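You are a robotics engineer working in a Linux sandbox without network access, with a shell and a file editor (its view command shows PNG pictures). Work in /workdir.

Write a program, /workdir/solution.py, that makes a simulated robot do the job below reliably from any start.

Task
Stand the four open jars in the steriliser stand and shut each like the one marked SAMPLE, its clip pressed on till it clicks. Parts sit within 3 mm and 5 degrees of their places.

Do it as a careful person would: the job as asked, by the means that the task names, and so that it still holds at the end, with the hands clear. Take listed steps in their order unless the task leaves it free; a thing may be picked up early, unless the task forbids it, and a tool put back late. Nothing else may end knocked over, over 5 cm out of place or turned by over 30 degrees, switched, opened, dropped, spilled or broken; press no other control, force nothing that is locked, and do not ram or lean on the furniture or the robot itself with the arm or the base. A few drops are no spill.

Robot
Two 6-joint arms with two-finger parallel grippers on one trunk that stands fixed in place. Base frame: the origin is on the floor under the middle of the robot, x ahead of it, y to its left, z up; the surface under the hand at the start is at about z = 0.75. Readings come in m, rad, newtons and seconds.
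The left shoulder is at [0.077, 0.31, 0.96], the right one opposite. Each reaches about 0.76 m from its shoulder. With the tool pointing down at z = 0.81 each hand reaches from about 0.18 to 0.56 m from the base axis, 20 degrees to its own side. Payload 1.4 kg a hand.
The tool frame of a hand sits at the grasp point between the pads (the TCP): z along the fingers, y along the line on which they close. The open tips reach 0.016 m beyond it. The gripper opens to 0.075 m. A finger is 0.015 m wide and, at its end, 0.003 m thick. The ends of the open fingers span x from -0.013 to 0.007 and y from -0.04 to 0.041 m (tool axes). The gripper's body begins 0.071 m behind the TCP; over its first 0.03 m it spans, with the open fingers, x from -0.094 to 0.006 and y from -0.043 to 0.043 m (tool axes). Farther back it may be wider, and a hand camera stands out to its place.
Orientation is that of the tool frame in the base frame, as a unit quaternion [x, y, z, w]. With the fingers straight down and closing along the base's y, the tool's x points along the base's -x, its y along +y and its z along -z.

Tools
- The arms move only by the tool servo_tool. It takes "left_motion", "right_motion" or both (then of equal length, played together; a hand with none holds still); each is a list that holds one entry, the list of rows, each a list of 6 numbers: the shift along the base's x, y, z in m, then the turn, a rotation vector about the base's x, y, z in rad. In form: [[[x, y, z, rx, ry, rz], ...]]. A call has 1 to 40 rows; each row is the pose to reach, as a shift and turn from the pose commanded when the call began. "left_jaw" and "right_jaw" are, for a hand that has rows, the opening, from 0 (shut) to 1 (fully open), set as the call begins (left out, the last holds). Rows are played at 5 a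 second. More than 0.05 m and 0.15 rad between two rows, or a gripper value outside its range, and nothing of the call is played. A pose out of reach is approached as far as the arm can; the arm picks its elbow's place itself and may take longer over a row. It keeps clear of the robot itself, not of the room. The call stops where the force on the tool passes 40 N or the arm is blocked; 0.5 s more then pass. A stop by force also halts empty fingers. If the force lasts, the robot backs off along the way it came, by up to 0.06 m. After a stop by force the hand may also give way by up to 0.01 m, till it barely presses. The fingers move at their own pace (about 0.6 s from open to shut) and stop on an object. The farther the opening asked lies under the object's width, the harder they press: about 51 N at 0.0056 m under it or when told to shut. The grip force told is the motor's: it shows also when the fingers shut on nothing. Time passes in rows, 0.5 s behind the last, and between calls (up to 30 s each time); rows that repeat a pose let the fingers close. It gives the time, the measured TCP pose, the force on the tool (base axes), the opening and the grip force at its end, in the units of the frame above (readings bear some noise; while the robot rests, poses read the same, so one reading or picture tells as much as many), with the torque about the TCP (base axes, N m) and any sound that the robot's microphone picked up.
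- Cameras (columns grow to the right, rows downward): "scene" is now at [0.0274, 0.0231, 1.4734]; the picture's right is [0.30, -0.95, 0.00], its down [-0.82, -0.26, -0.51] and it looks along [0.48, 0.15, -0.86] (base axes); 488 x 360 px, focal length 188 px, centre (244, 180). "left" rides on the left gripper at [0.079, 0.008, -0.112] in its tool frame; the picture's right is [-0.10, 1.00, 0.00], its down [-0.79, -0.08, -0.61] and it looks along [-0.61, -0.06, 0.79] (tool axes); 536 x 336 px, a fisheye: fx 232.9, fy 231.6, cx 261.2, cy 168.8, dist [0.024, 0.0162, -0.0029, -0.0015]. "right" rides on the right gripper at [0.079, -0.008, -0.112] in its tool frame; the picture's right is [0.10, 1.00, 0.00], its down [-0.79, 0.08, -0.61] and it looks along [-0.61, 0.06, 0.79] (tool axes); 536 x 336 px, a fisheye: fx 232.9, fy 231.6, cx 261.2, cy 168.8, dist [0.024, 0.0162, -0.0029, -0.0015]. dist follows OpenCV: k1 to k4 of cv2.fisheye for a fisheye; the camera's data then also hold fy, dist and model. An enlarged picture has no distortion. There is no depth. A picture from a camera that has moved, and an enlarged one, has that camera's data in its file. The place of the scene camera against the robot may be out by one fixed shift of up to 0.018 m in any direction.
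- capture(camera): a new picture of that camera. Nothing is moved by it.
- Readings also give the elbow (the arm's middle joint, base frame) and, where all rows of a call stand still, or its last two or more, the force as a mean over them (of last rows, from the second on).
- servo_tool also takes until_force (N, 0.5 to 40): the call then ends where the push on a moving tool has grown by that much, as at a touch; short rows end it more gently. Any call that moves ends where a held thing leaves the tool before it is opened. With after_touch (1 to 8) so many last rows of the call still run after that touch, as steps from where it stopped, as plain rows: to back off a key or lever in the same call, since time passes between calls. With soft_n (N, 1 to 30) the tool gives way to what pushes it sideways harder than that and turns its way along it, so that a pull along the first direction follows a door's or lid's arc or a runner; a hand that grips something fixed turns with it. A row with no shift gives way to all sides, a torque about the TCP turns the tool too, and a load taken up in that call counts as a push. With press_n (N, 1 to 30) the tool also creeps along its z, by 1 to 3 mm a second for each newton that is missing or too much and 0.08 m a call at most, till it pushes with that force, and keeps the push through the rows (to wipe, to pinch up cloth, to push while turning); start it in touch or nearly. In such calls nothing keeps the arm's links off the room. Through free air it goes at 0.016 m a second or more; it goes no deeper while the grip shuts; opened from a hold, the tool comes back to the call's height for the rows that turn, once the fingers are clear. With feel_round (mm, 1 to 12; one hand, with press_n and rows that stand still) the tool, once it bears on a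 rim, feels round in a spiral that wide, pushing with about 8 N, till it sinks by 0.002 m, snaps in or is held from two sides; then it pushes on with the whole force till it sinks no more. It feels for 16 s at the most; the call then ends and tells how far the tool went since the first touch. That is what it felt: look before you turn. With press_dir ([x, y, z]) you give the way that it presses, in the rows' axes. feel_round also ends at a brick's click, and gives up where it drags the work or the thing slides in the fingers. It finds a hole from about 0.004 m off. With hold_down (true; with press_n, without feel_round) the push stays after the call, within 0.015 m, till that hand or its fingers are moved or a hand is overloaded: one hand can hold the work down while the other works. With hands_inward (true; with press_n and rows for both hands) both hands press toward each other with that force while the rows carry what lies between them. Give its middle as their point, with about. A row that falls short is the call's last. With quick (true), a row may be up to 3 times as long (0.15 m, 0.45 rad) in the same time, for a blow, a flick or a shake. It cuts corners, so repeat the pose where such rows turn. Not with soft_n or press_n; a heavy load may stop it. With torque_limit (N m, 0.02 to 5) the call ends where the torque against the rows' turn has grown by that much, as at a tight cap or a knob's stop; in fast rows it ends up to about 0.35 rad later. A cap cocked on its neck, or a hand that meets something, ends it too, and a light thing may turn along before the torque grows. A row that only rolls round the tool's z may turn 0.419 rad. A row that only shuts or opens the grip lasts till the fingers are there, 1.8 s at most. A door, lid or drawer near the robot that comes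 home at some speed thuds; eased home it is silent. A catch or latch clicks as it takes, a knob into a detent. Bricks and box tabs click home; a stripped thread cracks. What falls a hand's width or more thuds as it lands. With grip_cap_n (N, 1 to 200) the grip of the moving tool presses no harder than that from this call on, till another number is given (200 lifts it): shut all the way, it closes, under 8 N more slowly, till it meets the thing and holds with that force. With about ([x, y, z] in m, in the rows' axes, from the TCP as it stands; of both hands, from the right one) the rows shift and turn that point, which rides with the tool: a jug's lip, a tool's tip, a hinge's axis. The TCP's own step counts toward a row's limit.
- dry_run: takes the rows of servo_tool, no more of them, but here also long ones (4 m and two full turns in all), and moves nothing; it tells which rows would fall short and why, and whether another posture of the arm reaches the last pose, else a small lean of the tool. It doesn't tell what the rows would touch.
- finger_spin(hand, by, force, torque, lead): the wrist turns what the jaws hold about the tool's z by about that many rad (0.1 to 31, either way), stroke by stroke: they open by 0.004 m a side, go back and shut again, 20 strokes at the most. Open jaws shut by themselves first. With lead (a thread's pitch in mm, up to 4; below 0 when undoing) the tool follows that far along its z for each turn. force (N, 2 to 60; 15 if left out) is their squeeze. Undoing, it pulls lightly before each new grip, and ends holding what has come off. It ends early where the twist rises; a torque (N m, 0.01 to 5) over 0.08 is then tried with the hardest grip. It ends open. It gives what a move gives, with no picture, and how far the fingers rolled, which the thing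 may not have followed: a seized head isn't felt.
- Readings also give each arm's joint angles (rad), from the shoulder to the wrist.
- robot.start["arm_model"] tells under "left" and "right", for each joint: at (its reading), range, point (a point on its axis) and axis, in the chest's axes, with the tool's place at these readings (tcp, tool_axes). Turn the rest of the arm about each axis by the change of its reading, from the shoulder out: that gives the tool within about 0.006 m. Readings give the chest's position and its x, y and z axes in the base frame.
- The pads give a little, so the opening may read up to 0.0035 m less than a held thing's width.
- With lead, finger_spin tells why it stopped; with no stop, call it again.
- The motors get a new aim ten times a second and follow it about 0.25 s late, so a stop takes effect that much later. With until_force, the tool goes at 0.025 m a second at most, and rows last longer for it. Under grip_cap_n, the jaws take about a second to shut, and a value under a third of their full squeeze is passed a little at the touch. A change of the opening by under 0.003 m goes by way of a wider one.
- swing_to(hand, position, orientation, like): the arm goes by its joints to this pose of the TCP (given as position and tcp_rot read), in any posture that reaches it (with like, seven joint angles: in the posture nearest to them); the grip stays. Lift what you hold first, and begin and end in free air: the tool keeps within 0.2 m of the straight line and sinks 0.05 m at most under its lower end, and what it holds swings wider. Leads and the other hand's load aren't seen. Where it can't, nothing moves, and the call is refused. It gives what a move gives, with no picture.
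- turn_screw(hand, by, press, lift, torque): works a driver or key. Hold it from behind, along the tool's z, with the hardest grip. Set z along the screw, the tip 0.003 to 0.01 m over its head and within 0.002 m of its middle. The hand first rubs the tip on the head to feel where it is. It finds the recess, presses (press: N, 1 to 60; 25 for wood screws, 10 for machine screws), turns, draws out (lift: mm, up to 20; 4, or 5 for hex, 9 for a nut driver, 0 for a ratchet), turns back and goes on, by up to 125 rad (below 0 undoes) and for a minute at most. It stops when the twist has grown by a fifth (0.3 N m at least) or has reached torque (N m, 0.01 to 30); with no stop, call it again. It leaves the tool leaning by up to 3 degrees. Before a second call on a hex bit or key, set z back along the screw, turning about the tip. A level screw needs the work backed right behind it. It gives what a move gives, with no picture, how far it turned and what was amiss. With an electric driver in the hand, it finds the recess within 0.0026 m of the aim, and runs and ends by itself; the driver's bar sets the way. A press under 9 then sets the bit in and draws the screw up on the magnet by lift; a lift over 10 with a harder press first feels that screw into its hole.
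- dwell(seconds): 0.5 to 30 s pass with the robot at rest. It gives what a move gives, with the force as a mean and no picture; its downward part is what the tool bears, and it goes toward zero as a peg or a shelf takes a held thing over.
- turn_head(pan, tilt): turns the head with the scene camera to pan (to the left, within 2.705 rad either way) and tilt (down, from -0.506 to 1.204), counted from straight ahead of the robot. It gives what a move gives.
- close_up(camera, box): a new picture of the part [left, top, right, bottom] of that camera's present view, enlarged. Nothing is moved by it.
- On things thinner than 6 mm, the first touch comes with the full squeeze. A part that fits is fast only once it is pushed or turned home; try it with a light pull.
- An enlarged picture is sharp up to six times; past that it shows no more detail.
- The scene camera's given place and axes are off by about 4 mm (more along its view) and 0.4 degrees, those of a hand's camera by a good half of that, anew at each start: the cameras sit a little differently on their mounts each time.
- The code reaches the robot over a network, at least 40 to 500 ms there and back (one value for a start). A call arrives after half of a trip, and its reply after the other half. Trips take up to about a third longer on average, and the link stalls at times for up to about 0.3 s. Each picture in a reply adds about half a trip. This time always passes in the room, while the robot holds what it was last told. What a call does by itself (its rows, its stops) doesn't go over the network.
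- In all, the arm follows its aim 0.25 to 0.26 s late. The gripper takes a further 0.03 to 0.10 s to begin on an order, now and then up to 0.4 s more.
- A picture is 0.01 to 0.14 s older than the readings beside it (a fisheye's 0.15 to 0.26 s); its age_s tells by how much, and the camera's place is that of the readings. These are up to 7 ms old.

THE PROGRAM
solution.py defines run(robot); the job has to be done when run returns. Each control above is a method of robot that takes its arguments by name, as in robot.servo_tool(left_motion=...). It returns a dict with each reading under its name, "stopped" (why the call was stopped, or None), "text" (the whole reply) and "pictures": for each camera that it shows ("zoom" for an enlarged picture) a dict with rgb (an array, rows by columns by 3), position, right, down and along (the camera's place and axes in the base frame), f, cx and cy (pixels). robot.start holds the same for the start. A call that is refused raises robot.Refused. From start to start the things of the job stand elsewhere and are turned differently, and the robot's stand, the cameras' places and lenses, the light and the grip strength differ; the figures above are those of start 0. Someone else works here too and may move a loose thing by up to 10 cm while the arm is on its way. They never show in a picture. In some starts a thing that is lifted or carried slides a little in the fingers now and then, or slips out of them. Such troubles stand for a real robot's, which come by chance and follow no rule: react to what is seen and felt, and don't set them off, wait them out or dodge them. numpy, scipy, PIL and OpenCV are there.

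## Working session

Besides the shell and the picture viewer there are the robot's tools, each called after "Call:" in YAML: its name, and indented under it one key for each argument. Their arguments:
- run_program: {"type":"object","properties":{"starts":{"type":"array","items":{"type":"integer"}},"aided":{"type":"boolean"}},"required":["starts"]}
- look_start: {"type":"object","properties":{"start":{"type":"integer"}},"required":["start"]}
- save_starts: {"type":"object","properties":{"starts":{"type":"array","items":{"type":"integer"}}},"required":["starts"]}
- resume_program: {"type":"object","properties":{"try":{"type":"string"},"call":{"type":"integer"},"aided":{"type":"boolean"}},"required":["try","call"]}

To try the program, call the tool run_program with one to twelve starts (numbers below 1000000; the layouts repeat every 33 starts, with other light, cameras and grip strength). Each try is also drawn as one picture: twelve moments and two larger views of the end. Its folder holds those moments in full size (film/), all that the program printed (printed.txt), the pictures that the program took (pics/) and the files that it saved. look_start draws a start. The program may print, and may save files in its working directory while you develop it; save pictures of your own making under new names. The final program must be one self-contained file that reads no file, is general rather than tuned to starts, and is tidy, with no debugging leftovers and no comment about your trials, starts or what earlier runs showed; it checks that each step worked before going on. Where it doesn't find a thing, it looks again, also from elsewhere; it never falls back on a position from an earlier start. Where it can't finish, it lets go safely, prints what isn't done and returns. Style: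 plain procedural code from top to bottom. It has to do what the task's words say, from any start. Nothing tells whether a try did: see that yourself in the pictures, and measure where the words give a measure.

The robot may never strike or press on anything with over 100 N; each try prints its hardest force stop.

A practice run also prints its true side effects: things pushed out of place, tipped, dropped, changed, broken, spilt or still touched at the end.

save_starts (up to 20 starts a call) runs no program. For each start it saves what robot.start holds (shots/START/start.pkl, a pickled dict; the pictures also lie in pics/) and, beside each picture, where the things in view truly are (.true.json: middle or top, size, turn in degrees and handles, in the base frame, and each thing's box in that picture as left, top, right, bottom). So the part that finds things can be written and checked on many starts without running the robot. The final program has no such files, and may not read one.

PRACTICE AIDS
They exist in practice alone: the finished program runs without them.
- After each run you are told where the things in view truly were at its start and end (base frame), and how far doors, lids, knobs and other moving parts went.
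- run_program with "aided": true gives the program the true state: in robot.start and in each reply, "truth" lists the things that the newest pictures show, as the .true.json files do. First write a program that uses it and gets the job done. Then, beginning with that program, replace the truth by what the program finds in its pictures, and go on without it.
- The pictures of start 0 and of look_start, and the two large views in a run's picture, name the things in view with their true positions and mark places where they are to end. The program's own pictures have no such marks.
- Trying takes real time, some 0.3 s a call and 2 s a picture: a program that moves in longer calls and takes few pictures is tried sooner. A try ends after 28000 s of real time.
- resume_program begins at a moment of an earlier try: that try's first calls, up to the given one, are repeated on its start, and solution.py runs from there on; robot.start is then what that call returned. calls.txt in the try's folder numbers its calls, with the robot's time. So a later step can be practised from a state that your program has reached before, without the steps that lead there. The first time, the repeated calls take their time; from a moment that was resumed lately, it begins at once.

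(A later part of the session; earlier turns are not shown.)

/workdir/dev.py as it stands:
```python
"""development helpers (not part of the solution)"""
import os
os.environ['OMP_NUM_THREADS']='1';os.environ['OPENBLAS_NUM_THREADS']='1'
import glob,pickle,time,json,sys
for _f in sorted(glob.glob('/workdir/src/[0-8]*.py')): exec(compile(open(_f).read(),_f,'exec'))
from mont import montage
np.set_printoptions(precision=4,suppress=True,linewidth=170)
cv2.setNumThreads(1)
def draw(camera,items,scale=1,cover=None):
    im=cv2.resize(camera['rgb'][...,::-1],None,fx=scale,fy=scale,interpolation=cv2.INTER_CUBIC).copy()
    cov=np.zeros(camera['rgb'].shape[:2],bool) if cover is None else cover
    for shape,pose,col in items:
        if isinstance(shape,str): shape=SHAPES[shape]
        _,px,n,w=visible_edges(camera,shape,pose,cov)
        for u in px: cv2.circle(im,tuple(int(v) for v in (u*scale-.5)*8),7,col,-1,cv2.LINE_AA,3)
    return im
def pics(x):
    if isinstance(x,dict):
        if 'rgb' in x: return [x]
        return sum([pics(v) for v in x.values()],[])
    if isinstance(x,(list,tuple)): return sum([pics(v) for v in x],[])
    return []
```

Call:
run_program:
  starts: [33,35,37,38,39,40,41,43,46,49,52,53]
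  aided: true

```text
start 33: the program ran to its end; ended at 2939 s after 1514 calls; force stops 0; side effects: none; picture: runs/021_start33/film.png
truly, at the start (base frame, m): steriliser stand middle [0.46, 0.16, 0.783], turned -90.0 degrees; ratatouille jar middle [0.28, 0.33, 0.799], turned 123.0 degrees; orange rubber ring middle [0.329, 0.525, 0.777], turned 90.0 degrees; glass jar lid middle [0.633, -0.086, 0.757], turned 78.0 degrees; ratatouille jar middle [0.37, 0.43, 0.799], turned -25.0 degrees; orange rubber ring middle [0.403, 0.525, 0.777], turned 105.0 degrees; glass jar lid middle [0.388, -0.21, 0.769], turned -55.0 degrees; ratatouille jar middle [0.635, 0.275, 0.787], turned 169.0 degrees; orange rubber ring middle [0.477, 0.525, 0.777], turned 120.0 degrees; glass jar lid middle [0.329, -0.105, 0.769], turned 2.0 degrees; ratatouille jar middle [0.49, 0.43, 0.799], turned 105.0 degrees; orange rubber ring middle [0.551, 0.525, 0.777], turned 135.0 degrees; glass jar lid middle [0.527, -0.125, 0.769], turned 60.0 degrees; steel spring clip middle [0.279, 0.129, 0.783], turned -55.0 degrees; steel spring clip middle [0.614, 0.074, 0.763], turned -95.0 degrees; steel spring clip middle [0.6, -0.006, 0.777], turned 41.0 degrees
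truly, at the end (base frame, m): steriliser stand middle [0.459, 0.16, 0.783], turned -90.0 degrees; ratatouille jar middle [0.42, 0.109, 0.81], turned 47.0 degrees; orange rubber ring middle [0.446, 0.102, 0.816], turned 37.0 degrees; glass jar lid middle [0.456, 0.1, 0.819], turned 104.0 degrees; ratatouille jar middle [0.509, 0.208, 0.803], turned -72.0 degrees; orange rubber ring middle [0.509, 0.208, 0.831], turned 59.0 degrees; glass jar lid middle [0.509, 0.208, 0.84], turned -10.0 degrees; ratatouille jar middle [0.413, 0.208, 0.803], turned 167.0 degrees; orange rubber ring middle [0.509, 0.111, 0.831], turned 52.0 degrees; glass jar lid middle [0.51, 0.111, 0.84], turned 6.0 degrees; ratatouille jar middle [0.509, 0.111, 0.803], turned 106.0 degrees; orange rubber ring middle [0.413, 0.208, 0.831], turned 102.0 degrees; glass jar lid middle [0.413, 0.207, 0.84], turned 62.0 degrees; steel spring clip middle [0.509, 0.208, 0.84], turned -15.0 degrees; steel spring clip middle [0.615, 0.074, 0.763], turned -94.0 degrees; steel spring clip middle [0.283, -0.224, 0.77], turned 141.0 degrees

start 35: the program ran to its end; ended at 1373 s after 733 calls; force stops 0; side effects: none; picture: runs/021_start35/film.png
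truly, at the start (base frame, m): steriliser stand middle [0.46, 0.16, 0.783], turned -90.0 degrees; ratatouille jar middle [0.677, 0.34, 0.778], turned 90.0 degrees; orange rubber ring middle [0.329, 0.525, 0.777], turned 90.0 degrees; glass jar lid middle [0.3, -0.196, 0.769], turned 122.0 degrees; ratatouille jar middle [0.519, 0.35, 0.799], turned -67.0 degrees; orange rubber ring middle [0.403, 0.525, 0.777], turned 105.0 degrees; glass jar lid middle [0.32, -0.105, 0.769], turned -90.0 degrees; ratatouille jar middle [0.631, 0.244, 0.787], turned -44.0 degrees; orange rubber ring middle [0.477, 0.525, 0.777], turned 120.0 degrees; glass jar lid middle [0.267, 0.015, 0.769], turned -50.0 degrees; ratatouille jar middle [0.279, 0.24, 0.799], turned -71.0 degrees; orange rubber ring middle [0.551, 0.525, 0.777], turned 135.0 degrees; glass jar lid middle [0.53, -0.104, 0.769], turned -90.0 degrees; steel spring clip middle [0.628, -0.006, 0.771], turned -41.0 degrees; steel spring clip middle [0.411, -0.207, 0.783], turned -176.0 degrees; steel spring clip middle [0.298, 0.153, 0.783], turned 7.0 degrees
truly, at the end (base frame, m): steriliser stand middle [0.46, 0.16, 0.783], turned -90.0 degrees; ratatouille jar middle [0.413, 0.21, 0.803], turned 30.0 degrees; orange rubber ring middle [0.413, 0.113, 0.831], turned 0.0 degrees; glass jar lid middle [0.414, 0.113, 0.84], turned 123.0 degrees; ratatouille jar middle [0.509, 0.112, 0.803], turned -67.0 degrees; orange rubber ring middle [0.508, 0.21, 0.831], turned 59.0 degrees; glass jar lid middle [0.509, 0.112, 0.84], turned -88.0 degrees; ratatouille jar middle [0.413, 0.113, 0.803], turned -44.0 degrees; orange rubber ring middle [0.509, 0.112, 0.831], turned 59.0 degrees; glass jar lid middle [0.508, 0.21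, 0.84], turned -6.0 degrees; ratatouille jar middle [0.508, 0.21, 0.803], turned -70.0 degrees; orange rubber ring middle [0.413, 0.21, 0.831], turned 79.0 degrees; glass jar lid middle [0.413, 0.21, 0.84], turned -30.0 degrees; steel spring clip middle [0.413, 0.21, 0.84], turned -30.0 degrees; steel spring clip middle [0.413, 0.113, 0.84], turned -135.0 degrees; steel spring clip middle [0.509, 0.112, 0.84], turned 105.0 degrees

start 37: the program ran to its end; ended at 1663 s after 762 calls; force stops 0; side effects: none; picture: runs/021_start37/film.png
truly, at the start (base frame, m): steriliser stand middle [0.457, 0.059, 0.783], turned -90.0 degrees; ratatouille jar middle [0.351, 0.227, 0.799], turned -57.0 degrees; orange rubber ring middle [0.328, 0.425, 0.777], turned 90.0 degrees; glass jar lid middle [0.259, -0.021, 0.769], turned -158.0 degrees; ratatouille jar middle [0.282, 0.107, 0.799], turned 61.0 degrees; orange rubber ring middle [0.402, 0.425, 0.777], turned 105.0 degrees; glass jar lid middle [0.351, -0.212, 0.769], turned -63.0 degrees; ratatouille jar middle [0.635, 0.139, 0.787], turned 179.0 degrees; orange rubber ring middle [0.476, 0.424, 0.777], turned 120.0 degrees; glass jar lid middle [0.372, -0.306, 0.769], turned 50.0 degrees; ratatouille jar middle [0.455, 0.211, 0.799], turned -95.0 degrees; orange rubber ring middle [0.55, 0.424, 0.777], turned 135.0 degrees; glass jar lid middle [0.641, -0.071, 0.757], turned 47.0 degrees; steel spring clip middle [0.398, -0.105, 0.783], turned -10.0 degrees; steel spring clip middle [0.518, -0.203, 0.783], turned 27.0 degrees; steel spring clip middle [0.644, -0.18, 0.771], turned -94.0 degrees
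truly, at the end (base frame, m): steriliser stand middle [0.458, 0.059, 0.783], turned -90.0 degrees; ratatouille jar middle [0.409, 0.011, 0.803], turned -59.0 degrees; orange rubber ring middle [0.506, 0.107, 0.831], turned 59.0 degrees; glass jar lid middle [0.258, -0.021, 0.768], turned -158.0 degrees; ratatouille jar middle [0.506, 0.01, 0.803], turned 62.0 degrees; orange rubber ring middle [0.411, 0.108, 0.831], turned 60.0 degrees; glass jar lid middle [0.506, 0.01, 0.84], turned -64.0 degrees; ratatouille jar middle [0.41, 0.109, 0.803], turned 178.0 degrees; orange rubber ring middle [0.409, 0.011, 0.831], turned 90.0 degrees; glass jar lid middle [0.409, 0.011, 0.84], turned 95.0 degrees; ratatouille jar middle [0.506, 0.107, 0.803], turned -93.0 degrees; orange rubber ring middle [0.505, 0.01, 0.831], turned 96.0 degrees; glass jar lid middle [0.506, 0.108, 0.84], turned 77.0 degrees; steel spring clip middle [0.506, 0.01, 0.84], turned -45.0 degrees; steel spring clip middle [0.409, 0.011, 0.84], turned 45.0 degrees; steel spring clip middle [0.644, -0.18, 0.771], turned -94.0 degrees

start 38: the program ran to its end; ended at 1714 s after 868 calls; force stops 0; side effects: none; picture: runs/021_start38/film.png
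truly, at the start (base frame, m): steriliser stand middle [0.51, 0.06, 0.783], turned -90.0 degrees; ratatouille jar middle [0.443, 0.266, 0.799], turned -95.0 degrees; orange rubber ring middle [0.379, 0.425, 0.777], turned 90.0 degrees; glass jar lid middle [0.355, -0.095, 0.769], turned -169.0 degrees; ratatouille jar middle [0.331, 0.165, 0.799], turned 71.0 degrees; orange rubber ring middle [0.453, 0.425, 0.777], turned 105.0 degrees; glass jar lid middle [0.328, -0.193, 0.769], turned 33.0 degrees; ratatouille jar middle [0.597, 0.244, 0.799], turned 132.0 degrees; orange rubber ring middle [0.527, 0.425, 0.777], turned 120.0 degrees; glass jar lid middle [0.363, -0.297, 0.769], turned 0.0 degrees; ratatouille jar middle [0.676, 0.131, 0.787], turned 43.0 degrees; orange rubber ring middle [0.601, 0.425, 0.777], turned 135.0 degrees; glass jar lid middle [0.455, -0.205, 0.769], turned -90.0 degrees; steel spring clip middle [0.642, -0.148, 0.777], turned 16.0 degrees; steel spring clip middle [0.693, -0.212, 0.771], turned 81.0 degrees; steel spring clip middle [0.469, -0.267, 0.783], turned 175.0 degrees
truly, at the end (base frame, m): steriliser stand middle [0.511, 0.06, 0.783], turned -90.0 degrees; ratatouille jar middle [0.559, 0.109, 0.803], turned -95.0 degrees; orange rubber ring middle [0.463, 0.11, 0.831], turned 41.0 degrees; glass jar lid middle [0.558, 0.012, 0.84], turned -169.0 degrees; ratatouille jar middle [0.464, 0.012, 0.803], turned 72.0 degrees; orange rubber ring middle [0.464, 0.012, 0.831], turned 44.0 degrees; glass jar lid middle [0.56, 0.109, 0.84], turned 63.0 degrees; ratatouille jar middle [0.558, 0.012, 0.803], turned 104.0 degrees; orange rubber ring middle [0.559, 0.109, 0.831], turned 72.0 degrees; glass jar lid middle [0.465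, 0.013, 0.84], turned 46.0 degrees; ratatouille jar middle [0.463, 0.11, 0.803], turned 44.0 degrees; orange rubber ring middle [0.558, 0.012, 0.831], turned 96.0 degrees; glass jar lid middle [0.463, 0.111, 0.84], turned -1.0 degrees; steel spring clip middle [0.558, 0.012, 0.84], turned 30.0 degrees; steel spring clip middle [0.559, 0.109, 0.84], turned 134.0 degrees; steel spring clip middle [0.463, 0.11, 0.84], turned 135.0 degrees

start 39: the program ran to its end; ended at 2694 s after 1091 calls; force stops 0; side effects: none; picture: runs/021_start39/film.png
truly, at the start (base frame, m): steriliser stand middle [0.41, 0.01, 0.783], turned -90.0 degrees; ratatouille jar middle [0.455, 0.187, 0.799], turned 1.0 degrees; orange rubber ring middle [0.279, 0.375, 0.777], turned 90.0 degrees; glass jar lid middle [0.227, 0.067, 0.769], turned -137.0 degrees; ratatouille jar middle [0.242, 0.159, 0.799], turned 80.0 degrees; orange rubber ring middle [0.353, 0.375, 0.777], turned 105.0 degrees; glass jar lid middle [0.25, -0.297, 0.769], turned 38.0 degrees; ratatouille jar middle [0.58, 0.04, 0.787], turned 28.0 degrees; orange rubber ring middle [0.427, 0.375, 0.777], turned 120.0 degrees; glass jar lid middle [0.283, -0.209, 0.769], turned -13.0 degrees; ratatouille jar middle [0.621, 0.203, 0.778], turned -102.0 degrees; orange rubber ring middle [0.501, 0.375, 0.777], turned 135.0 degrees; glass jar lid middle [0.25, -0.12, 0.769], turned -78.0 degrees; steel spring clip middle [0.55, -0.265, 0.777], turned 83.0 degrees; steel spring clip middle [0.569, -0.321, 0.777], turned -5.0 degrees; steel spring clip middle [0.466, -0.161, 0.783], turned -167.0 degrees
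truly, at the end (base frame, m): steriliser stand middle [0.41, 0.01, 0.783], turned -90.0 degrees; ratatouille jar middle [0.458, 0.058, 0.803], turned -1.0 degrees; orange rubber ring middle [0.279, 0.375, 0.777], turned 90.0 degrees; glass jar lid middle [0.227, 0.067, 0.769], turned -137.0 degrees; ratatouille jar middle [0.459, -0.037, 0.803], turned 33.0 degrees; orange rubber ring middle [0.353, 0.375, 0.777], turned 105.0 degrees; glass jar lid middle [0.25, -0.297, 0.769], turned 38.0 degrees; ratatouille jar middle [0.363, -0.038, 0.803], turned 26.0 degrees; orange rubber ring middle [0.427, 0.375, 0.777], turned 120.0 degrees; glass jar lid middle [0.283, -0.209, 0.769], turned -13.0 degrees; ratatouille jar middle [0.382, -0.285, 0.79], turned 6.0 degrees; orange rubber ring middle [0.501, 0.375, 0.777], turned 135.0 degrees; glass jar lid middle [0.25, -0.12, 0.769], turned -78.0 degrees; steel spring clip middle [0.55, -0.265, 0.777], turned 83.0 degrees; steel spring clip middle [0.569, -0.321, 0.777], turned -5.0 degrees; steel spring clip middle [0.466, -0.161, 0.783], turned -167.0 degrees

start 40: the program ran to its end; ended at 1567 s after 853 calls; force stops 0; side effects: none; picture: runs/021_start40/film.png
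truly, at the start (base frame, m): steriliser stand middle [0.51, 0.16, 0.783], turned -90.0 degrees; ratatouille jar middle [0.334, 0.357, 0.799], turned 12.0 degrees; orange rubber ring middle [0.379, 0.525, 0.777], turned 90.0 degrees; glass jar lid middle [0.349, 0.098, 0.769], turned 126.0 degrees; ratatouille jar middle [0.697, 0.361, 0.787], turned 142.0 degrees; orange rubber ring middle [0.453, 0.525, 0.777], turned 105.0 degrees; glass jar lid middle [0.324, -0.097, 0.769], turned 110.0 degrees; ratatouille jar middle [0.677, 0.208, 0.787], turned -79.0 degrees; orange rubber ring middle [0.527, 0.525, 0.777], turned 120.0 degrees; glass jar lid middle [0.462, -0.006, 0.769], turned -139.0 degrees; ratatouille jar middle [0.518, 0.351, 0.799], turned 53.0 degrees; orange rubber ring middle [0.601, 0.525, 0.777], turned 135.0 degrees; glass jar lid middle [0.459, -0.129, 0.769], turned -102.0 degrees; steel spring clip middle [0.32, 0.19, 0.783], turned -76.0 degrees; steel spring clip middle [0.603, -0.015, 0.783], turned -22.0 degrees; steel spring clip middle [0.696, -0.14, 0.771], turned -10.0 degrees
truly, at the end (base frame, m): steriliser stand middle [0.511, 0.161, 0.783], turned -90.0 degrees; ratatouille jar middle [0.558, 0.209, 0.803], turned 11.0 degrees; orange rubber ring middle [0.464, 0.113, 0.831], turned 4.0 degrees; glass jar lid middle [0.559, 0.113, 0.84], turned 126.0 degrees; ratatouille jar middle [0.464, 0.21, 0.803], turned 107.0 degrees; orange rubber ring middle [0.559, 0.113, 0.831], turned 59.0 degrees; glass jar lid middle [0.464, 0.114, 0.84], turned 110.0 degrees; ratatouille jar middle [0.464, 0.114, 0.803], turned -78.0 degrees; orange rubber ring middle [0.558, 0.209, 0.831], turned 61.0 degrees; glass jar lid middle [0.559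, 0.21, 0.84], turned -140.0 degrees; ratatouille jar middle [0.559, 0.113, 0.803], turned 23.0 degrees; orange rubber ring middle [0.464, 0.21, 0.831], turned 84.0 degrees; glass jar lid middle [0.465, 0.21, 0.84], turned -74.0 degrees; steel spring clip middle [0.558, 0.209, 0.84], turned -75.0 degrees; steel spring clip middle [0.559, 0.113, 0.84], turned -15.0 degrees; steel spring clip middle [0.464, 0.21, 0.84], turned 48.0 degrees

start 41: the program ran to its end; ended at 1388 s after 735 calls; force stops 0; side effects: none; picture: runs/021_start41/film.png
truly, at the start (base frame, m): steriliser stand middle [0.46, 0.16, 0.783], turned -90.0 degrees; ratatouille jar middle [0.317, 0.322, 0.799], turned -122.0 degrees; orange rubber ring middle [0.329, 0.525, 0.777], turned 90.0 degrees; glass jar lid middle [0.283, 0.048, 0.769], turned 145.0 degrees; ratatouille jar middle [0.37, 0.43, 0.799], turned -25.0 degrees; orange rubber ring middle [0.403, 0.525, 0.777], turned 105.0 degrees; glass jar lid middle [0.311, -0.071, 0.769], turned 38.0 degrees; ratatouille jar middle [0.624, 0.325, 0.787], turned 72.0 degrees; orange rubber ring middle [0.477, 0.525, 0.777], turned 120.0 degrees; glass jar lid middle [0.485, -0.015, 0.769], turned -153.0 degrees; ratatouille jar middle [0.491, 0.328, 0.799], turned 24.0 degrees; orange rubber ring middle [0.551, 0.525, 0.777], turned 135.0 degrees; glass jar lid middle [0.61, -0.076, 0.765], turned 98.0 degrees; steel spring clip middle [0.278, 0.187, 0.777], turned 154.0 degrees; steel spring clip middle [0.642, 0.039, 0.771], turned -10.0 degrees; steel spring clip middle [0.497, -0.119, 0.783], turned -140.0 degrees
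truly, at the end (base frame, m): steriliser stand middle [0.46, 0.16, 0.783], turned -90.0 degrees; ratatouille jar middle [0.509, 0.209, 0.803], turned -120.0 degrees; orange rubber ring middle [0.414, 0.112, 0.831], turned -8.0 degrees; glass jar lid middle [0.51, 0.209, 0.84], turned -171.0 degrees; ratatouille jar middle [0.413, 0.112, 0.803], turned -84.0 degrees; orange rubber ring middle [0.509, 0.209, 0.831], turned 61.0 degrees; glass jar lid middle [0.51, 0.112, 0.84], turned 40.0 degrees; ratatouille jar middle [0.413, 0.208, 0.803], turned 78.0 degrees; orange rubber ring middle [0.51, 0.112, 0.831], turned 94.0 degrees; glass jar lid middle [0.414, 0.113, 0.84], turned -153.0 degrees; ratatouille jar middle [0.51, 0.112, 0.803], turned 24.0 degrees; orange rubber ring middle [0.413, 0.208, 0.831], turned 88.0 degrees; glass jar lid middle [0.414, 0.208, 0.84], turned 98.0 degrees; steel spring clip middle [0.51, 0.112, 0.84], turned -134.0 degrees; steel spring clip middle [0.509, 0.209, 0.84], turned -15.0 degrees; steel spring clip middle [0.413, 0.208, 0.84], turned -133.0 degrees

start 43: the program ran to its end; ended at 2614 s after 1401 calls; force stops 0; side effects: none; picture: runs/021_start43/film.png
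truly, at the start (base frame, m): steriliser stand middle [0.457, 0.05, 0.783], turned -6.0 degrees; ratatouille jar middle [0.317, 0.234, 0.799], turned -9.0 degrees; orange rubber ring middle [0.379, 0.425, 0.777], turned 90.0 degrees; glass jar lid middle [0.537, -0.224, 0.769], turned -91.0 degrees; ratatouille jar middle [0.542, 0.234, 0.799], turned 10.0 degrees; orange rubber ring middle [0.453, 0.425, 0.777], turned 105.0 degrees; glass jar lid middle [0.334, -0.197, 0.769], turned -157.0 degrees; ratatouille jar middle [0.717, 0.255, 0.778], turned 98.0 degrees; orange rubber ring middle [0.527, 0.425, 0.777], turned 120.0 degrees; glass jar lid middle [0.677, -0.221, 0.757], turned 134.0 degrees; ratatouille jar middle [0.683, 0.16, 0.787], turned -139.0 degrees; orange rubber ring middle [0.601, 0.425, 0.777], turned 135.0 degrees; glass jar lid middle [0.375, -0.293, 0.769], turned 59.0 degrees; steel spring clip middle [0.68, -0.126, 0.771], turned -132.0 degrees; steel spring clip middle [0.572, -0.122, 0.783], turned -114.0 degrees; steel spring clip middle [0.628, -0.011, 0.777], turned -34.0 degrees
truly, at the end (base frame, m): steriliser stand middle [0.462, 0.051, 0.783], turned -7.0 degrees; ratatouille jar middle [0.517, 0.093, 0.803], turned -11.0 degrees; orange rubber ring middle [0.409, 0.011, 0.831], turned 66.0 degrees; glass jar lid middle [0.538, -0.224, 0.769], turned -91.0 degrees; ratatouille jar middle [0.505, -0.001, 0.803], turned -22.0 degrees; orange rubber ring middle [0.518, 0.092, 0.831], turned 28.0 degrees; glass jar lid middle [0.506, -0.001, 0.84], turned -157.0 degrees; ratatouille jar middle [0.421, 0.105, 0.803], turned 171.0 degrees; orange rubber ring middle [0.506, 0.0, 0.831], turned 74.0 degrees; glass jar lid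 middle [0.517, 0.092, 0.84], turned 178.0 degrees; ratatouille jar middle [0.409, 0.01, 0.803], turned -165.0 degrees; orange rubber ring middle [0.608, 0.418, 0.777], turned 133.0 degrees; glass jar lid middle [0.409, 0.011, 0.84], turned 56.0 degrees; steel spring clip middle [0.409, 0.01, 0.84], turned -45.0 degrees; steel spring clip middle [0.505, -0.001, 0.84], turned -61.0 degrees; steel spring clip middle [0.629, -0.011, 0.777], turned -34.0 degrees

start 46: the program ran to its end; ended at 1694 s after 817 calls; force stops 0; side effects: none; picture: runs/021_start46/film.png
truly, at the start (base frame, m): steriliser stand middle [0.57, 0.011, 0.783], turned -2.0 degrees; ratatouille jar middle [0.669, 0.193, 0.791], turned 63.0 degrees; orange rubber ring middle [0.372, 0.387, 0.777], turned 89.0 degrees; glass jar lid middle [0.316, -0.245, 0.769], turned -65.0 degrees; ratatouille jar middle [0.317, 0.217, 0.799], turned 16.0 degrees; orange rubber ring middle [0.446, 0.387, 0.777], turned 104.0 degrees; glass jar lid middle [0.332, -0.337, 0.769], turned 14.0 degrees; ratatouille jar middle [0.342, 0.072, 0.799], turned 88.0 degrees; orange rubber ring middle [0.52, 0.386, 0.777], turned 119.0 degrees; glass jar lid middle [0.397, -0.048, 0.769], turned -127.0 degrees; ratatouille jar middle [0.532, 0.291, 0.799], turned 104.0 degrees; orange rubber ring middle [0.594, 0.385, 0.777], turned 134.0 degrees; glass jar lid middle [0.442, -0.243, 0.769], turned -91.0 degrees; steel spring clip middle [0.428, -0.342, 0.783], turned 100.0 degrees; steel spring clip middle [0.319, -0.015, 0.783], turned -69.0 degrees; steel spring clip middle [0.545, -0.159, 0.783], turned 27.0 degrees
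truly, at the end (base frame, m): steriliser stand middle [0.57, 0.012, 0.783], turned -2.0 degrees; ratatouille jar middle [0.617, -0.037, 0.803], turned 32.0 degrees; orange rubber ring middle [0.619, 0.057, 0.831], turned 57.0 degrees; glass jar lid middle [0.619, 0.058, 0.84], turned -38.0 degrees; ratatouille jar middle [0.522, -0.034, 0.803], turned -13.0 degrees; orange rubber ring middle [0.522, -0.033, 0.831], turned 64.0 degrees; glass jar lid middle [0.526, 0.061, 0.84], turned 74.0 degrees; ratatouille jar middle [0.62, 0.057, 0.803], turned 88.0 degrees; orange rubber ring middle [0.526, 0.06, 0.831], turned 136.0 degrees; glass jar lid middle [0.522, -0.034, 0.84], turned -127.0 degrees; ratatouille jar middle [0.525, 0.061, 0.803], turned 104.0 degrees; orange rubber ring middle [0.617, -0.037, 0.831], turned 26.0 degrees; glass jar lid middle [0.617, -0.037, 0.84], turned -62.0 degrees; steel spring clip middle [0.522, -0.034, 0.84], turned 120.0 degrees; steel spring clip middle [0.62, 0.057, 0.84], turned -33.0 degrees; steel spring clip middle [0.525, 0.061, 0.84], turned 31.0 degrees

start 49: the program ran to its end; ended at 1402 s after 734 calls; force stops 0; side effects: none; picture: runs/021_start49/film.png
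truly, at the start (base frame, m): steriliser stand middle [0.436, 0.003, 0.783], turned -91.0 degrees; ratatouille jar middle [0.357, 0.208, 0.799], turned -95.0 degrees; orange rubber ring middle [0.279, 0.375, 0.777], turned 90.0 degrees; glass jar lid middle [0.221, -0.119, 0.769], turned -137.0 degrees; ratatouille jar middle [0.229, 0.172, 0.799], turned 140.0 degrees; orange rubber ring middle [0.353, 0.375, 0.777], turned 105.0 degrees; glass jar lid middle [0.228, -0.324, 0.769], turned 126.0 degrees; ratatouille jar middle [0.275, 0.038, 0.799], turned -161.0 degrees; orange rubber ring middle [0.427, 0.375, 0.777], turned 120.0 degrees; glass jar lid middle [0.376, -0.158, 0.769], turned -161.0 degrees; ratatouille jar middle [0.54, 0.209, 0.799], turned 1.0 degrees; orange rubber ring middle [0.501, 0.375, 0.777], turned 135.0 degrees; glass jar lid middle [0.569, -0.169, 0.764], turned -15.0 degrees; steel spring clip middle [0.329, -0.33, 0.783], turned -23.0 degrees; steel spring clip middle [0.455, -0.153, 0.783], turned 128.0 degrees; steel spring clip middle [0.572, -0.291, 0.771], turned 115.0 degrees
truly, at the end (base frame, m): steriliser stand middle [0.436, 0.003, 0.783], turned -91.0 degrees; ratatouille jar middle [0.388, -0.044, 0.803], turned -97.0 degrees; orange rubber ring middle [0.39, 0.052, 0.831], turned 4.0 degrees; glass jar lid middle [0.391, 0.053, 0.84], turned -48.0 degrees; ratatouille jar middle [0.391, 0.052, 0.803], turned 66.0 degrees; orange rubber ring middle [0.487, 0.052, 0.831], turned 60.0 degrees; glass jar lid middle [0.388, -0.044, 0.84], turned -82.0 degrees; ratatouille jar middle [0.484, -0.045, 0.803], turned -160.0 degrees; orange rubber ring middle [0.387, -0.043, 0.831], turned 60.0 degrees; glass jar lid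 middle [0.485, -0.045, 0.84], turned -160.0 degrees; ratatouille jar middle [0.487, 0.051, 0.803], turned 3.0 degrees; orange rubber ring middle [0.484, -0.045, 0.831], turned 75.0 degrees; glass jar lid middle [0.487, 0.052, 0.84], turned 16.0 degrees; steel spring clip middle [0.388, -0.044, 0.84], turned 15.0 degrees; steel spring clip middle [0.484, -0.045, 0.84], turned 120.0 degrees; steel spring clip middle [0.391, 0.052, 0.84], turned -135.0 degrees

start 52: the program ran to its end; ended at 1081 s after 584 calls; force stops 0; side effects: none; picture: runs/021_start52/film.png
truly, at the start (base frame, m): steriliser stand middle [0.457, 0.126, 0.783], turned -90.0 degrees; ratatouille jar middle [0.383, 0.322, 0.799], turned 34.0 degrees; orange rubber ring middle [0.326, 0.491, 0.777], turned 90.0 degrees; glass jar lid middle [0.273, 0.039, 0.769], turned -60.0 degrees; ratatouille jar middle [0.269, 0.304, 0.799], turned -68.0 degrees; orange rubber ring middle [0.4, 0.491, 0.777], turned 105.0 degrees; glass jar lid middle [0.316, -0.198, 0.769], turned -73.0 degrees; ratatouille jar middle [0.487, 0.301, 0.799], turned 40.0 degrees; orange rubber ring middle [0.474, 0.491, 0.777], turned 120.0 degrees; glass jar lid middle [0.3, 0.16, 0.769], turned -13.0 degrees; ratatouille jar middle [0.487, 0.396, 0.799], turned 105.0 degrees; orange rubber ring middle [0.548, 0.491, 0.777], turned 135.0 degrees; glass jar lid middle [0.616, -0.131, 0.764], turned -168.0 degrees; steel spring clip middle [0.419, -0.242, 0.783], turned 52.0 degrees; steel spring clip middle [0.404, -0.132, 0.783], turned 53.0 degrees; steel spring clip middle [0.643, 0.25, 0.771], turned 73.0 degrees
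truly, at the end (base frame, m): steriliser stand middle [0.457, 0.126, 0.783], turned -90.0 degrees; ratatouille jar middle [0.41, 0.077, 0.803], turned 34.0 degrees; orange rubber ring middle [0.41, 0.077, 0.831], turned 30.0 degrees; glass jar lid middle [0.507, 0.078, 0.84], turned -59.0 degrees; ratatouille jar middle [0.411, 0.174, 0.803], turned -69.0 degrees; orange rubber ring middle [0.506, 0.175, 0.831], turned 45.0 degrees; glass jar lid middle [0.41, 0.077, 0.84], turned -73.0 degrees; ratatouille jar middle [0.506, 0.078, 0.803], turned 40.0 degrees; orange rubber ring middle [0.506, 0.078, 0.831], turned 75.0 degrees; glass jar lid middle [0.507, 0.176, 0.84], turned -14.0 degrees; ratatouille jar middle [0.506, 0.175, 0.803], turned 104.0 degrees; orange rubber ring middle [0.549, 0.491, 0.777], turned 135.0 degrees; glass jar lid middle [0.617, -0.13, 0.764], turned -168.0 degrees; steel spring clip middle [0.419, -0.242, 0.783], turned 52.0 degrees; steel spring clip middle [0.506, 0.078, 0.84], turned 32.0 degrees; steel spring clip middle [0.506, 0.175, 0.84], turned 89.0 degrees

start 53: the program ran to its end; ended at 2202 s after 1090 calls; force stops 0; side effects: none; picture: runs/021_start53/film.png
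truly, at the start (base frame, m): steriliser stand middle [0.505, 0.045, 0.783], turned -91.0 degrees; ratatouille jar middle [0.321, 0.23, 0.799], turned -103.0 degrees; orange rubber ring middle [0.381, 0.412, 0.777], turned 89.0 degrees; glass jar lid middle [0.354, -0.172, 0.769], turned -103.0 degrees; ratatouille jar middle [0.417, 0.213, 0.799], turned -4.0 degrees; orange rubber ring middle [0.455, 0.411, 0.777], turned 104.0 degrees; glass jar lid middle [0.32, -0.308, 0.769], turned -137.0 degrees; ratatouille jar middle [0.683, 0.238, 0.787], turned 114.0 degrees; orange rubber ring middle [0.529, 0.409, 0.777], turned 119.0 degrees; glass jar lid middle [0.317, 0.01, 0.769], turned -77.0 degrees; ratatouille jar middle [0.497, 0.246, 0.799], turned 84.0 degrees; orange rubber ring middle [0.603, 0.408, 0.777], turned 134.0 degrees; glass jar lid middle [0.628, -0.141, 0.769], turned -103.0 degrees; steel spring clip middle [0.519, -0.215, 0.783], turned -41.0 degrees; steel spring clip middle [0.458, -0.206, 0.783], turned 78.0 degrees; steel spring clip middle [0.693, -0.237, 0.771], turned 69.0 degrees
truly, at the end (base frame, m): steriliser stand middle [0.506, 0.045, 0.783], turned -91.0 degrees; ratatouille jar middle [0.556, 0.092, 0.803], turned -104.0 degrees; orange rubber ring middle [0.457, -0.003, 0.831], turned -1.0 degrees; glass jar lid middle [0.461, 0.093, 0.84], turned -104.0 degrees; ratatouille jar middle [0.457, -0.003, 0.803], turned -4.0 degrees; orange rubber ring middle [0.46, 0.094, 0.831], turned 59.0 degrees; glass jar lid middle [0.458, -0.002, 0.84], turned -92.0 degrees; ratatouille jar middle [0.46, 0.094, 0.803], turned 85.0 degrees; orange rubber ring middle [0.557, 0.092, 0.831], turned 85.0 degrees; glass jar lid middle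 [0.556, 0.092, 0.84], turned -66.0 degrees; ratatouille jar middle [0.554, -0.004, 0.803], turned 53.0 degrees; orange rubber ring middle [0.554, -0.003, 0.831], turned 92.0 degrees; glass jar lid middle [0.554, -0.004, 0.84], turned -103.0 degrees; steel spring clip middle [0.46, 0.094, 0.84], turned -59.0 degrees; steel spring clip middle [0.457, -0.003, 0.84], turned 121.0 degrees; steel spring clip middle [0.556, 0.092, 0.84], turned 151.0 degrees
```

```bash
cd /workdir
cat runs/021_start*/printed.txt; python3 rep.py b 021 | sed 's/:n[0-9]* / /g; s/ | /|/g' | cut -c1-900
```

```text
021_start33 t2938 [4, 4, 3, 3] loose ['clip', 'clip']|0 Jl15 1.8|1 Jl10 0.5|2 Jl0 NOTAKE|3 Jl0 0.1|4 Jl30 1.1|5 Rl10 0.7|6 Rl10 1.9|7 Rl0 0.9|8 Rl20 1.0|9 Ll15 1.6|10 Ll35 1.6|11 Lr30 0.9|12 Lr10~|13 Ll0 1.5|14 Cl20 1.5|15 Cl10 1.8|16 Cr44 re re re re NOPUT|17 Cl5 re NOPUT|18 Cl62 re re re re re re NOPUT|19 Cl60 NOTAKE|20 Cl64 NOPUT|21 Cl64 re re re re re re NOPUT|22 Cl64 NOPUT|23 Cl56 NOTAKE|24 Cl90~|25 Cr56 NOTAKE|26 Cr64 NOTAKE|27 Cr90~|28 Cr58 NOTAKE|29 Cr64 NOTAKE
021_start35 t1372 [4, 4, 4, 4] loose []|0 Jl10 0.2|1 Jl5 1.0|2 Jl30 0.5|3 Jl120~|4 Jl54 0.3|5 Rl10 0.6|6 Rl5 re re 1.0|7 Rl0 1.2|8 Rl15 NOTAKE|9 Rl15 0.7|10 Ll10 SQ 1.4|11 Ll5 1.2|12 Ll20 1.1|13 Lr42 1.0|14 Cl10 re 0.7|15 Cl5 re 2.2|16 Cr30 0.6|17 Cr46 1.9
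021_start37 t1660 [4, 4, 2, 4] loose ['lid']|0 Jr25 0.5|1 Jl15 0.6|2 Jl5 0.8|3 Jl35 1.6|4 Rl25 re re 1.9|5 Rl10 1.3|6 Rl5 1.0|7 Rl0 1.0|8 Lr25 re 1.5|9 Lr40 re 1.4|10 Lr10 re 1.1|11 Cr25 1.8|12 Cl42 0.5|13 Cr10 re 2.2
021_start38 t1711 [4, 4, 4, 4] loose []|0 Jl35 SQ 1.0|1 Jl25 1.4|2 Jl15 0.2|3 Jl48 0.9|4 Rl35 ANCH NOTAKE|5 Rl35 re 0.3|6 Rl25 re 1.5|7 Rl15 0.6|8 Rl10 1.2|9 Lr35 0.3|10 Ll25 SQ SQ 0.4|11 Lr15 1.3|12 Lr30 re re re 2.0|13 Cr40 NOTAKE|14 Cr40 re 0.8|15 Cr46 re 3.1|16 Cr20 re re 1.3|17 Cr30 1.8
021_start39 t2694 [1, 1, 0, 1] loose ['clip', 'clip', 'clip', 'clip', 'ring', 'ring', 'ring', 'ring', 'lid', 'lid', 'lid', 'lid', 'jar']|0 Jr15 0.5|1 Jl10 0.6|2 Jl35 0.3|3 Jl130~ NOPUT SEARCH|4 Jl64 NOTAKE SEARCH|5 Jl56 NOTAKE SEARCH|6 Jl64 NOTAKE SEARCH|7 Jl56 NOTAKE SEARCH|8 Jl64 NOTAKE SEARCH|9 Jl56 NOTAKE SEARCH|10 Jl64 NOTAKE SEARCH|11 Jl64 NOTAKE SEARCH|12 Jl56 NOTAKE SEARCH|13 Jl64 NOTAKE SEARCH|14 Jl56 NOTAKE SEARCH|15 Jl100~ NOTAKE SEARCH|16 Jl100~ NOTAKE SEARCH|17 Jl64 NOTAKE SEARCH|18 Jl100~ NOTAKE SEARCH|19 Jl54 NOTAKE SEARCH|20 Jl100~ NOTAKE SEARCH|21 Jl56 NOTAKE SEARCH|22 Jl80~ NOTAKE SEARCH|23 Jl100~ NOTAKE SEARCH|24 Jl60 NOTAKE SEARCH|25 Jl100~ NOTAKE SEARCH|26 Jl64 NOTAKE SEARCH|27 Jl80~ NOTAKE SEARCH|28 Jl110~ NOTAKE SEARCH|29 Jl100~ NOTAKE SEARCH
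021_start40 t1566 [4, 4, 4, 4] loose []|0 Jl25 1.4|1 Jl20 0.3|2 Jl46 0.6|3 Jl48 ANCH NOTAKE|4 Jl48 0.7|5 Rl25 ANCH NOTAKE|6 Rl25 re 0.9|7 Rl20 0.6|8 Rl10 re 0.7|9 Rl30 re 0.7|10 Ll25 SQ 0.8|11 Ll20 1.4|12 Ll10 0.8|13 Ll30 1.4|14 Cl42 0.9|15 Cl20 re re 1.7|16 Cr35 re re 1.0|17 Cr52[736 stopped in row 5 (right hand): the arm was blocked (hand on something  ] re[759 stopped in row 5 (right hand): the arm was blocked (hand on something  ] re re NOPUT|18 Cl10 NOTAKE|19 Cl20 1.8
021_start41 t1386 [4, 4, 4, 4] loose []|0 Cl42~|1 Jl15 0.9|2 Jl10 0.7|3 Jl0 0.2|4 Jl30 re 0.9|5 Rl10 re SQ 0.9|6 Rl10 0.4|7 Rl0 0.3|8 Rl20 1.3|9 Ll15 1.1|10 Ll10 1.2|11 Ll20 1.4|12 Lr42 NOTAKE|13 Lr44 1.2|14 Cl15 1.5|15 Cl10 1.6|16 Cr25 re 1.7|17 Cl35 1.3
021_start43 t2613 [4, 4, 1, 4] loose ['clip', 'lid', 'ring']|0 Jl25 2.0|1 Jl15 NOTAKE|2 Jl15 0.9|3 Jl48 SQ 1.9|4 Jl140~ ANCH NOTAKE|5 Jl140~|6 Jl62 ANCH re re 0.8|7 Rl25 ANCH NOTAKE|8 Rl25 NOTAKE|9 Rl25 re re 1.1|10 Rl15 2.1|11 Rl10 NOTAKE|12 Rl10 NOTAKE SEARCH|13 Rl10 NOTAKE SEARCH|14 Rl15 SQ 0.6|15 Lr20 1.7|16 Lr35 re SQ 1.5|17 Lr5 0.7|18 Cr25 1.6|19 Cr42 NOTAKE|20 Cl35 re re re re re NOPUT|21 Cl20 re re re re re NOPUT|22 Cr35 re 1.5|23 Cr46 re re re re re NOPUT|24 Cr10 NOTAKE|25 Cr10 ANCH re re re 0.9
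021_start46 t1692 [4, 4, 4, 4] loose []|0 Jl48 0.4|1 Jl35 re re re 0.5|2 Jr30 0.2|3 Jl20 re 0.4|4 Rl46 0.1|5 Rl35 re 0.7|6 Rl30 1.3|7 Rl15 NOTAKE|8 Rl-5 1.6|9 Lr40 re 0.9|10 Ll40 0.4|11 Lr25 0.7|12 Lr35 re re re re 1.9|13 Cr40 0.7|14 Cl40 1.7|15 Cr25 re 0.6|16 Cr35 re 1.1
021_start49 t1400 [4, 4, 4, 4] loose []|0 Jr15 0.8|1 Jl15 re 1.5|2 Jl10 re 0.4|3 Jl-5 1.3|4 Rl25 SQ 0.7|5 Rl15 0.6|6 Rl10 0.9|7 Rl5 1.3|8 Lr15 1.7|9 Lr25 0.5|10 Lr0 1.6|11 Lr-20 SQ 0.7|12 Cr15 re re 2.0|13 Cr30 re 1.6|14 Cr5 0.6|15 Cr15 re 0.5
021_start52 t1080 [4, 4, 1, 4] loose ['clip', 'ring', 'lid']|0 Jl15 1.0|1 Jl5 0.3|2 Jl0 0.6|3 Jl0 0.7|4 Rl15 NOTAKE|5 Rl15 re 1.4|6 Rl5 1.2|7 Rl0 re 1.6|8 Ll15 re SQ 0.6|9 Ll10 1.3|10 Lr20 re 1.6|11 Cl25 1.6|12 Cl30 2.1|13 Cr20 re 1.3
021_start53 t2199 [4, 4, 4, 4] loose []|0 Jl30 re re re re 0.9|1 Jl20 NOTAKE|2 Jl20 re 1.4|3 Jl15 re 0.2|4 Jl40 0.4|5 Rl30 1.9|6 Rl20 1.5|7 Rl10 1.3|8 Rl5 re 0.3|9 Lr30 re 1.4|10 Ll20 re SQ 1.5|11 Lr10 re re re SQ SQ SQ 2.5|12 Ll20 0.8|13 Cr40 NOTAKE|14 Cr35 NOTAKE|15 Cr30 re 0.7|16 Cr42 re re re re re re NOPUT|17 Cl25 re re 1.1|18 Cr15 re 0.7|19 Cr30 1.6
```

```bash
cd /workdir && python3 rep.py 021_start43 20 20 | grep -v "holes\|held_part" | cut -c1-170 | head -48; python3 rep.py 021_start53 16 16 | grep -v "holes\|held_part" | cut -c1-170 | head -30
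```

```text
#20 n801 t1518 clip left 35° [ 452. -127.  762.]->[507.  90. 819.] SEAT cost 3.6 cpu 2
  fit805 refit clip 0.68 (-0.4 -1.0 3.2|-1.8 -0.7 -0.7)
  fit805 refit clip 0.68 (-0.5 -0.9 3.3|-1.8 -0.7 -0.8)
  creep (-0.8 0.4 -31.0) (-1.3 2.0 -12.0) (-0.1 -0.2 1.8) rot [-1.3 -1.6 -1.4]
  took True 15.2
  fit814 stack_foot None 0.43 (0.0 1.4 0.1|0.0 0.0 0.0)
  fit819 stack_foot None 0.43 (-0.1 0.1 0.2|0.0 0.0 0.0)
  creep (1.8 -0.6 -15.1) (1.7 -0.8 0.7) (-1.6 0.7 -0.4) (-1.6 1.1 -0.5) rot [ 0.1 -0.4 -0.3]
  creep (-1.6 1.1 -29.0) (0.6 0.3 -8.0) (0.4 0.2 -0.5) rot [-0.9 -2.7 -0.4]
  creep (0.4 0.2 -4.5) (-0.2 0.6 -2.7) (-0.4 0.4 -2.6) rot [-1.  -2.8 -0.4]
  play 827 press_home 5 (506.4 91.7 819.5) [  7.  63.  37.  -3. -16.  12.] w15.2 -4
  play 828 press_home 4 (505.5 91.8 818.8) [  8.  96.  67.  15. -16.  12.] w15.2 -8
  play 829 press_home 4 (504.6 92.3 817.6) [  7. 133.  88.  41. -15.  14.] w15.2 -12
  play 830 press_home 4 (501.2 93.8 810.5) [  7. 160. 106.  65. -13.  15.] w15.2 -16
  play 831 press_home 7 (507.2 89.8 821.1) [ 2.  8. -5.  9.  0. -3.] w15.2 0.0
   lower False
  fit837 stack_foot None 0.43 (0.3 -0.5 0.2|0.0 0.0 0.0)
  creep (3.5 -1.8 -13.8) (0.2 0.2 -0.2) rot [-0.5 -0.7  0.2]
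  creep (0.2 0.2 -28.7) (0.3 0.2 -18.1) (1.6 0.5 1.8) (0.9 0.2 1.1) rot [-0.9 -3.2  0.1]
  creep (0.9 0.2 -2.9) (1.0 0.3 -2.6) (0.6 0.2 -2.4) rot [-1.  -3.3  0.2]
  play 844 press_home 5 (505.4 91.7 819.1) [  6.  62.  38.  -1. -13.  14.] w15.2 -4
  play 845 press_home 4 (504.7 92.0 818.0) [  7.  97.  63.  27. -12.  12.] w15.2 -8
  play 846 press_home 4 (503.7 92.2 816.2) [  7. 133.  83.  58.  -9.  13.] w15.2 -12
  play 847 press_home 4 (500.1 93.5 809.6) [  8. 162. 104.  83.  -7.  13.] w15.2 -16
  play 848 press_home 7 (506.4 89.6 820.0) [ 1.  7. -7. 11.  2. -3.] w15.2 0.0
   lower False
  fit854 stack_foot None 0.44 (-0.0 -0.4 0.3|0.0 0.0 0.0)
  creep (2.2 -0.3 -16.2) (3.1 -0.9 2.4) (0.6 0.2 1.0) rot [ 0.9  1.6 -0.2]
  creep (0.6 0.2 -27.5) (-0.9 0.6 -20.0) (1.1 -0.2 1.1) (0.9 -0.1 0.9) rot [ 0.1 -0.4 -0.2]
  creep (0.9 -0.1 -3.1) (1.1 -0.1 -2.1) (1.1 0.0 -2.0) rot [ 0.1 -0.5 -0.2]
  play 862 press_home 5 (505.7 91.4 818.8) [  7.  58.  43.  -1. -15.  12.] w15.2 -4
  play 863 press_home 4 (505.3 91.5 817.9) [  6.  99.  56.  45. -10.  13.] w15.2 -8
  play 864 press_home 4 (503.4 92.3 814.9) [  8. 135.  75.  80. -12.  14.] w15.2 -12
  play 865 press_home 4 (501.3 93.1 809.6) [  7. 165.  99. 116.  -6.  14.] w15.2 -16
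  play 866 press_home 7 (507.4 89.3 820.3) [ 2.  3. -1.  3.  0. -3.] w15.2 0.0
   lower False
  fit872 stack_foot None 0.43 (0.0 -0.0 0.4|0.0 0.0 0.0)
  creep (1.0 -0.5 -17.2) (-0.1 0.3 -0.2) rot [ 1.6  3.8 -0.2]
  creep (-0.1 0.3 -28.7) (-0.9 0.5 -10.1) (-1.1 0.5 -6.6) (-1.0 0.4 -5.8) (0.8 0.1 1.2) rot [ 0.9  1.6 -0.1]
  creep (0.8 0.1 -2.8) (0.4 0.6 -3.0) (0.1 -0.1 -2.5) rot [ 1.   1.6 -0.3]
  play 880 press_home 5 (506.5 90.9 819.9) [  6.  60.  42.   0. -10.  11.] w15.2 -4
  play 881 press_home 4 (505.9 90.9 818.8) [  6.  98.  59.  42. -10.  11.] w15.2 -8
  play 882 press_home 4 (504.2 91.8 815.9) [  7. 136.  72.  85. -10.  13.] w15.2 -12
  play 883 press_home 4 (502.2 92.6 810.2) [  7. 163. 102. 115.  -7.  12.] w15.2 -16
  play 884 press_home 7 (508.3 89.1 821.6) [ 0.  4.  0. -1.  2. -4.] w15.2 0.0
   lower False
  fit890 stack_foot None 0.44 (-0.0 -0.0 0.2|0.0 0.0 0.0)

#16 n839 t1705 clip right 42° [ 697. -245.  745.]->[558.  89. 819.] SEAT cost 6.8 cpu 0
  fit843 refit clip 0.59 (-4.1 -0.0 -0.9|0.0 -0.5 0.1)
  fit843 refit clip 0.59 (-4.1 -0.0 -0.9|0.0 -0.5 0.1)
  creep (-4.6 -0.4 -36.1) (-0.9 -0.8 -11.7) (-3.4 0.4 -5.6) (-1.7 -0.4 -1.2) (-2.7 -0.2 -3.5) (-6.0 -0.5 -1.3) (-6.8 -0.8 -3.5) rot [ 1.4 -0.2 -0.1]
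  fit854 refit clip 0.60 (0.4 0.1 -0.1|-0.0 -0.1 -0.1)
  fit854 refit clip 0.60 (0.2 0.2 0.0|-0.1 0.0 -0.3)
  creep (0.2 -0.6 -37.2) (3.0 0.1 -7.5) (0.3 0.1 -1.4) rot [ 0.1  0.3 -0.2]
  took True 16.7
  fit863 stack_foot None 0.31 (-0.2 -1.6 -0.1|0.0 0.0 0.0)
  creep (5.3 3.1 -11.0) (0.5 1.4 -2.9) (-2.9 -3.9 -9.3) (-2.4 -2.9 1.8) (-5.3 -4.3 -3.8) (-6.0 -5.8 -2.0) (-8.7 -6.8 -5.1) rot [-1.7  3.2  0.8]
   lower False
  fit874 stack_foot None 0.33 (0.0 -0.5 0.1|0.0 0.0 0.0)
  creep (1.3 -1.1 -17.7) (1.6 0.3 0.4) (-2.9 -1.9 -5.2) (-7.5 -6.3 -5.5) (-10.4 -8.6 -6.6) (-11.7 -9.7 -5.5) (-12.9 -10.7 -3.2) rot [-2.9  4.2  0.4]
   lower False
  fit885 stack_foot None 0.33 (-0.0 0.0 0.2|0.0 0.0 0.0)
  creep (0.4 0.3 -19.9) (-0.5 0.7 -2.0) (-2.0 -3.5 -6.7) (-6.1 -5.0 -2.7) rot [-1.6  2.8  0.6]
   lower False
  fit893 stack_foot None 0.33 (-0.0 -0.0 0.3|0.0 0.0 0.0)
  creep (0.0 1.1 -18.6) (-1.0 0.1 -0.5) (-4.0 -3.3 -5.5) (-5.2 -4.6 -2.9) (-10.0 -6.9 -11.0) (-12.5 -10.2 -6.5) (-13.9 -11.2 -3.9) rot [-2.3  3.2  0.1]
   lower False
  fit905 stack_foot None 0.33 (-0.1 -0.0 0.3|0.0 0.0 0.0)
  creep (0.5 -1.0 -17.3) (-1.4 0.8 1.2) (-0.8 -0.8 0.1) rot [-0.9  1.5  0.1]
  creep (-0.8 -0.8 -28.4) (-2.7 -3.2 -13.9) (-2.0 -2.6 -5.8) (-2.6 -2.3 2.5) rot [0.1 0.5 0.2]
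  creep (-2.6 -2.3 -1.5) (-4.3 -4.2 -1.1) (-7.2 -6.3 -6.6) rot [-0.5  1.4  0.2]
   lower False
  fit917 stack_foot None 0.34 (1.0 -0.4 0.2|0.0 0.0 0.0)
  creep (-0.8 -0.9 -19.1) (-0.8 1.0 1.0) (0.1 -0.5 -0.3) rot [-1.1  1.4  0.2]
  creep (0.1 -0.5 -28.8) (-2.9 -1.6 -10.3) (-1.9 -1.5 -6.7) (-5.6 -6.5 -6.0) (-7.2 -7.7 -3.4) rot [-1.   1.3  0.2]
  creep (-7.2 -7.7 -7.4) (-6.1 -7.2 -0.9) (-8.0 -7.8 -3.8) rot [-0.6  1.3  0.4]
```

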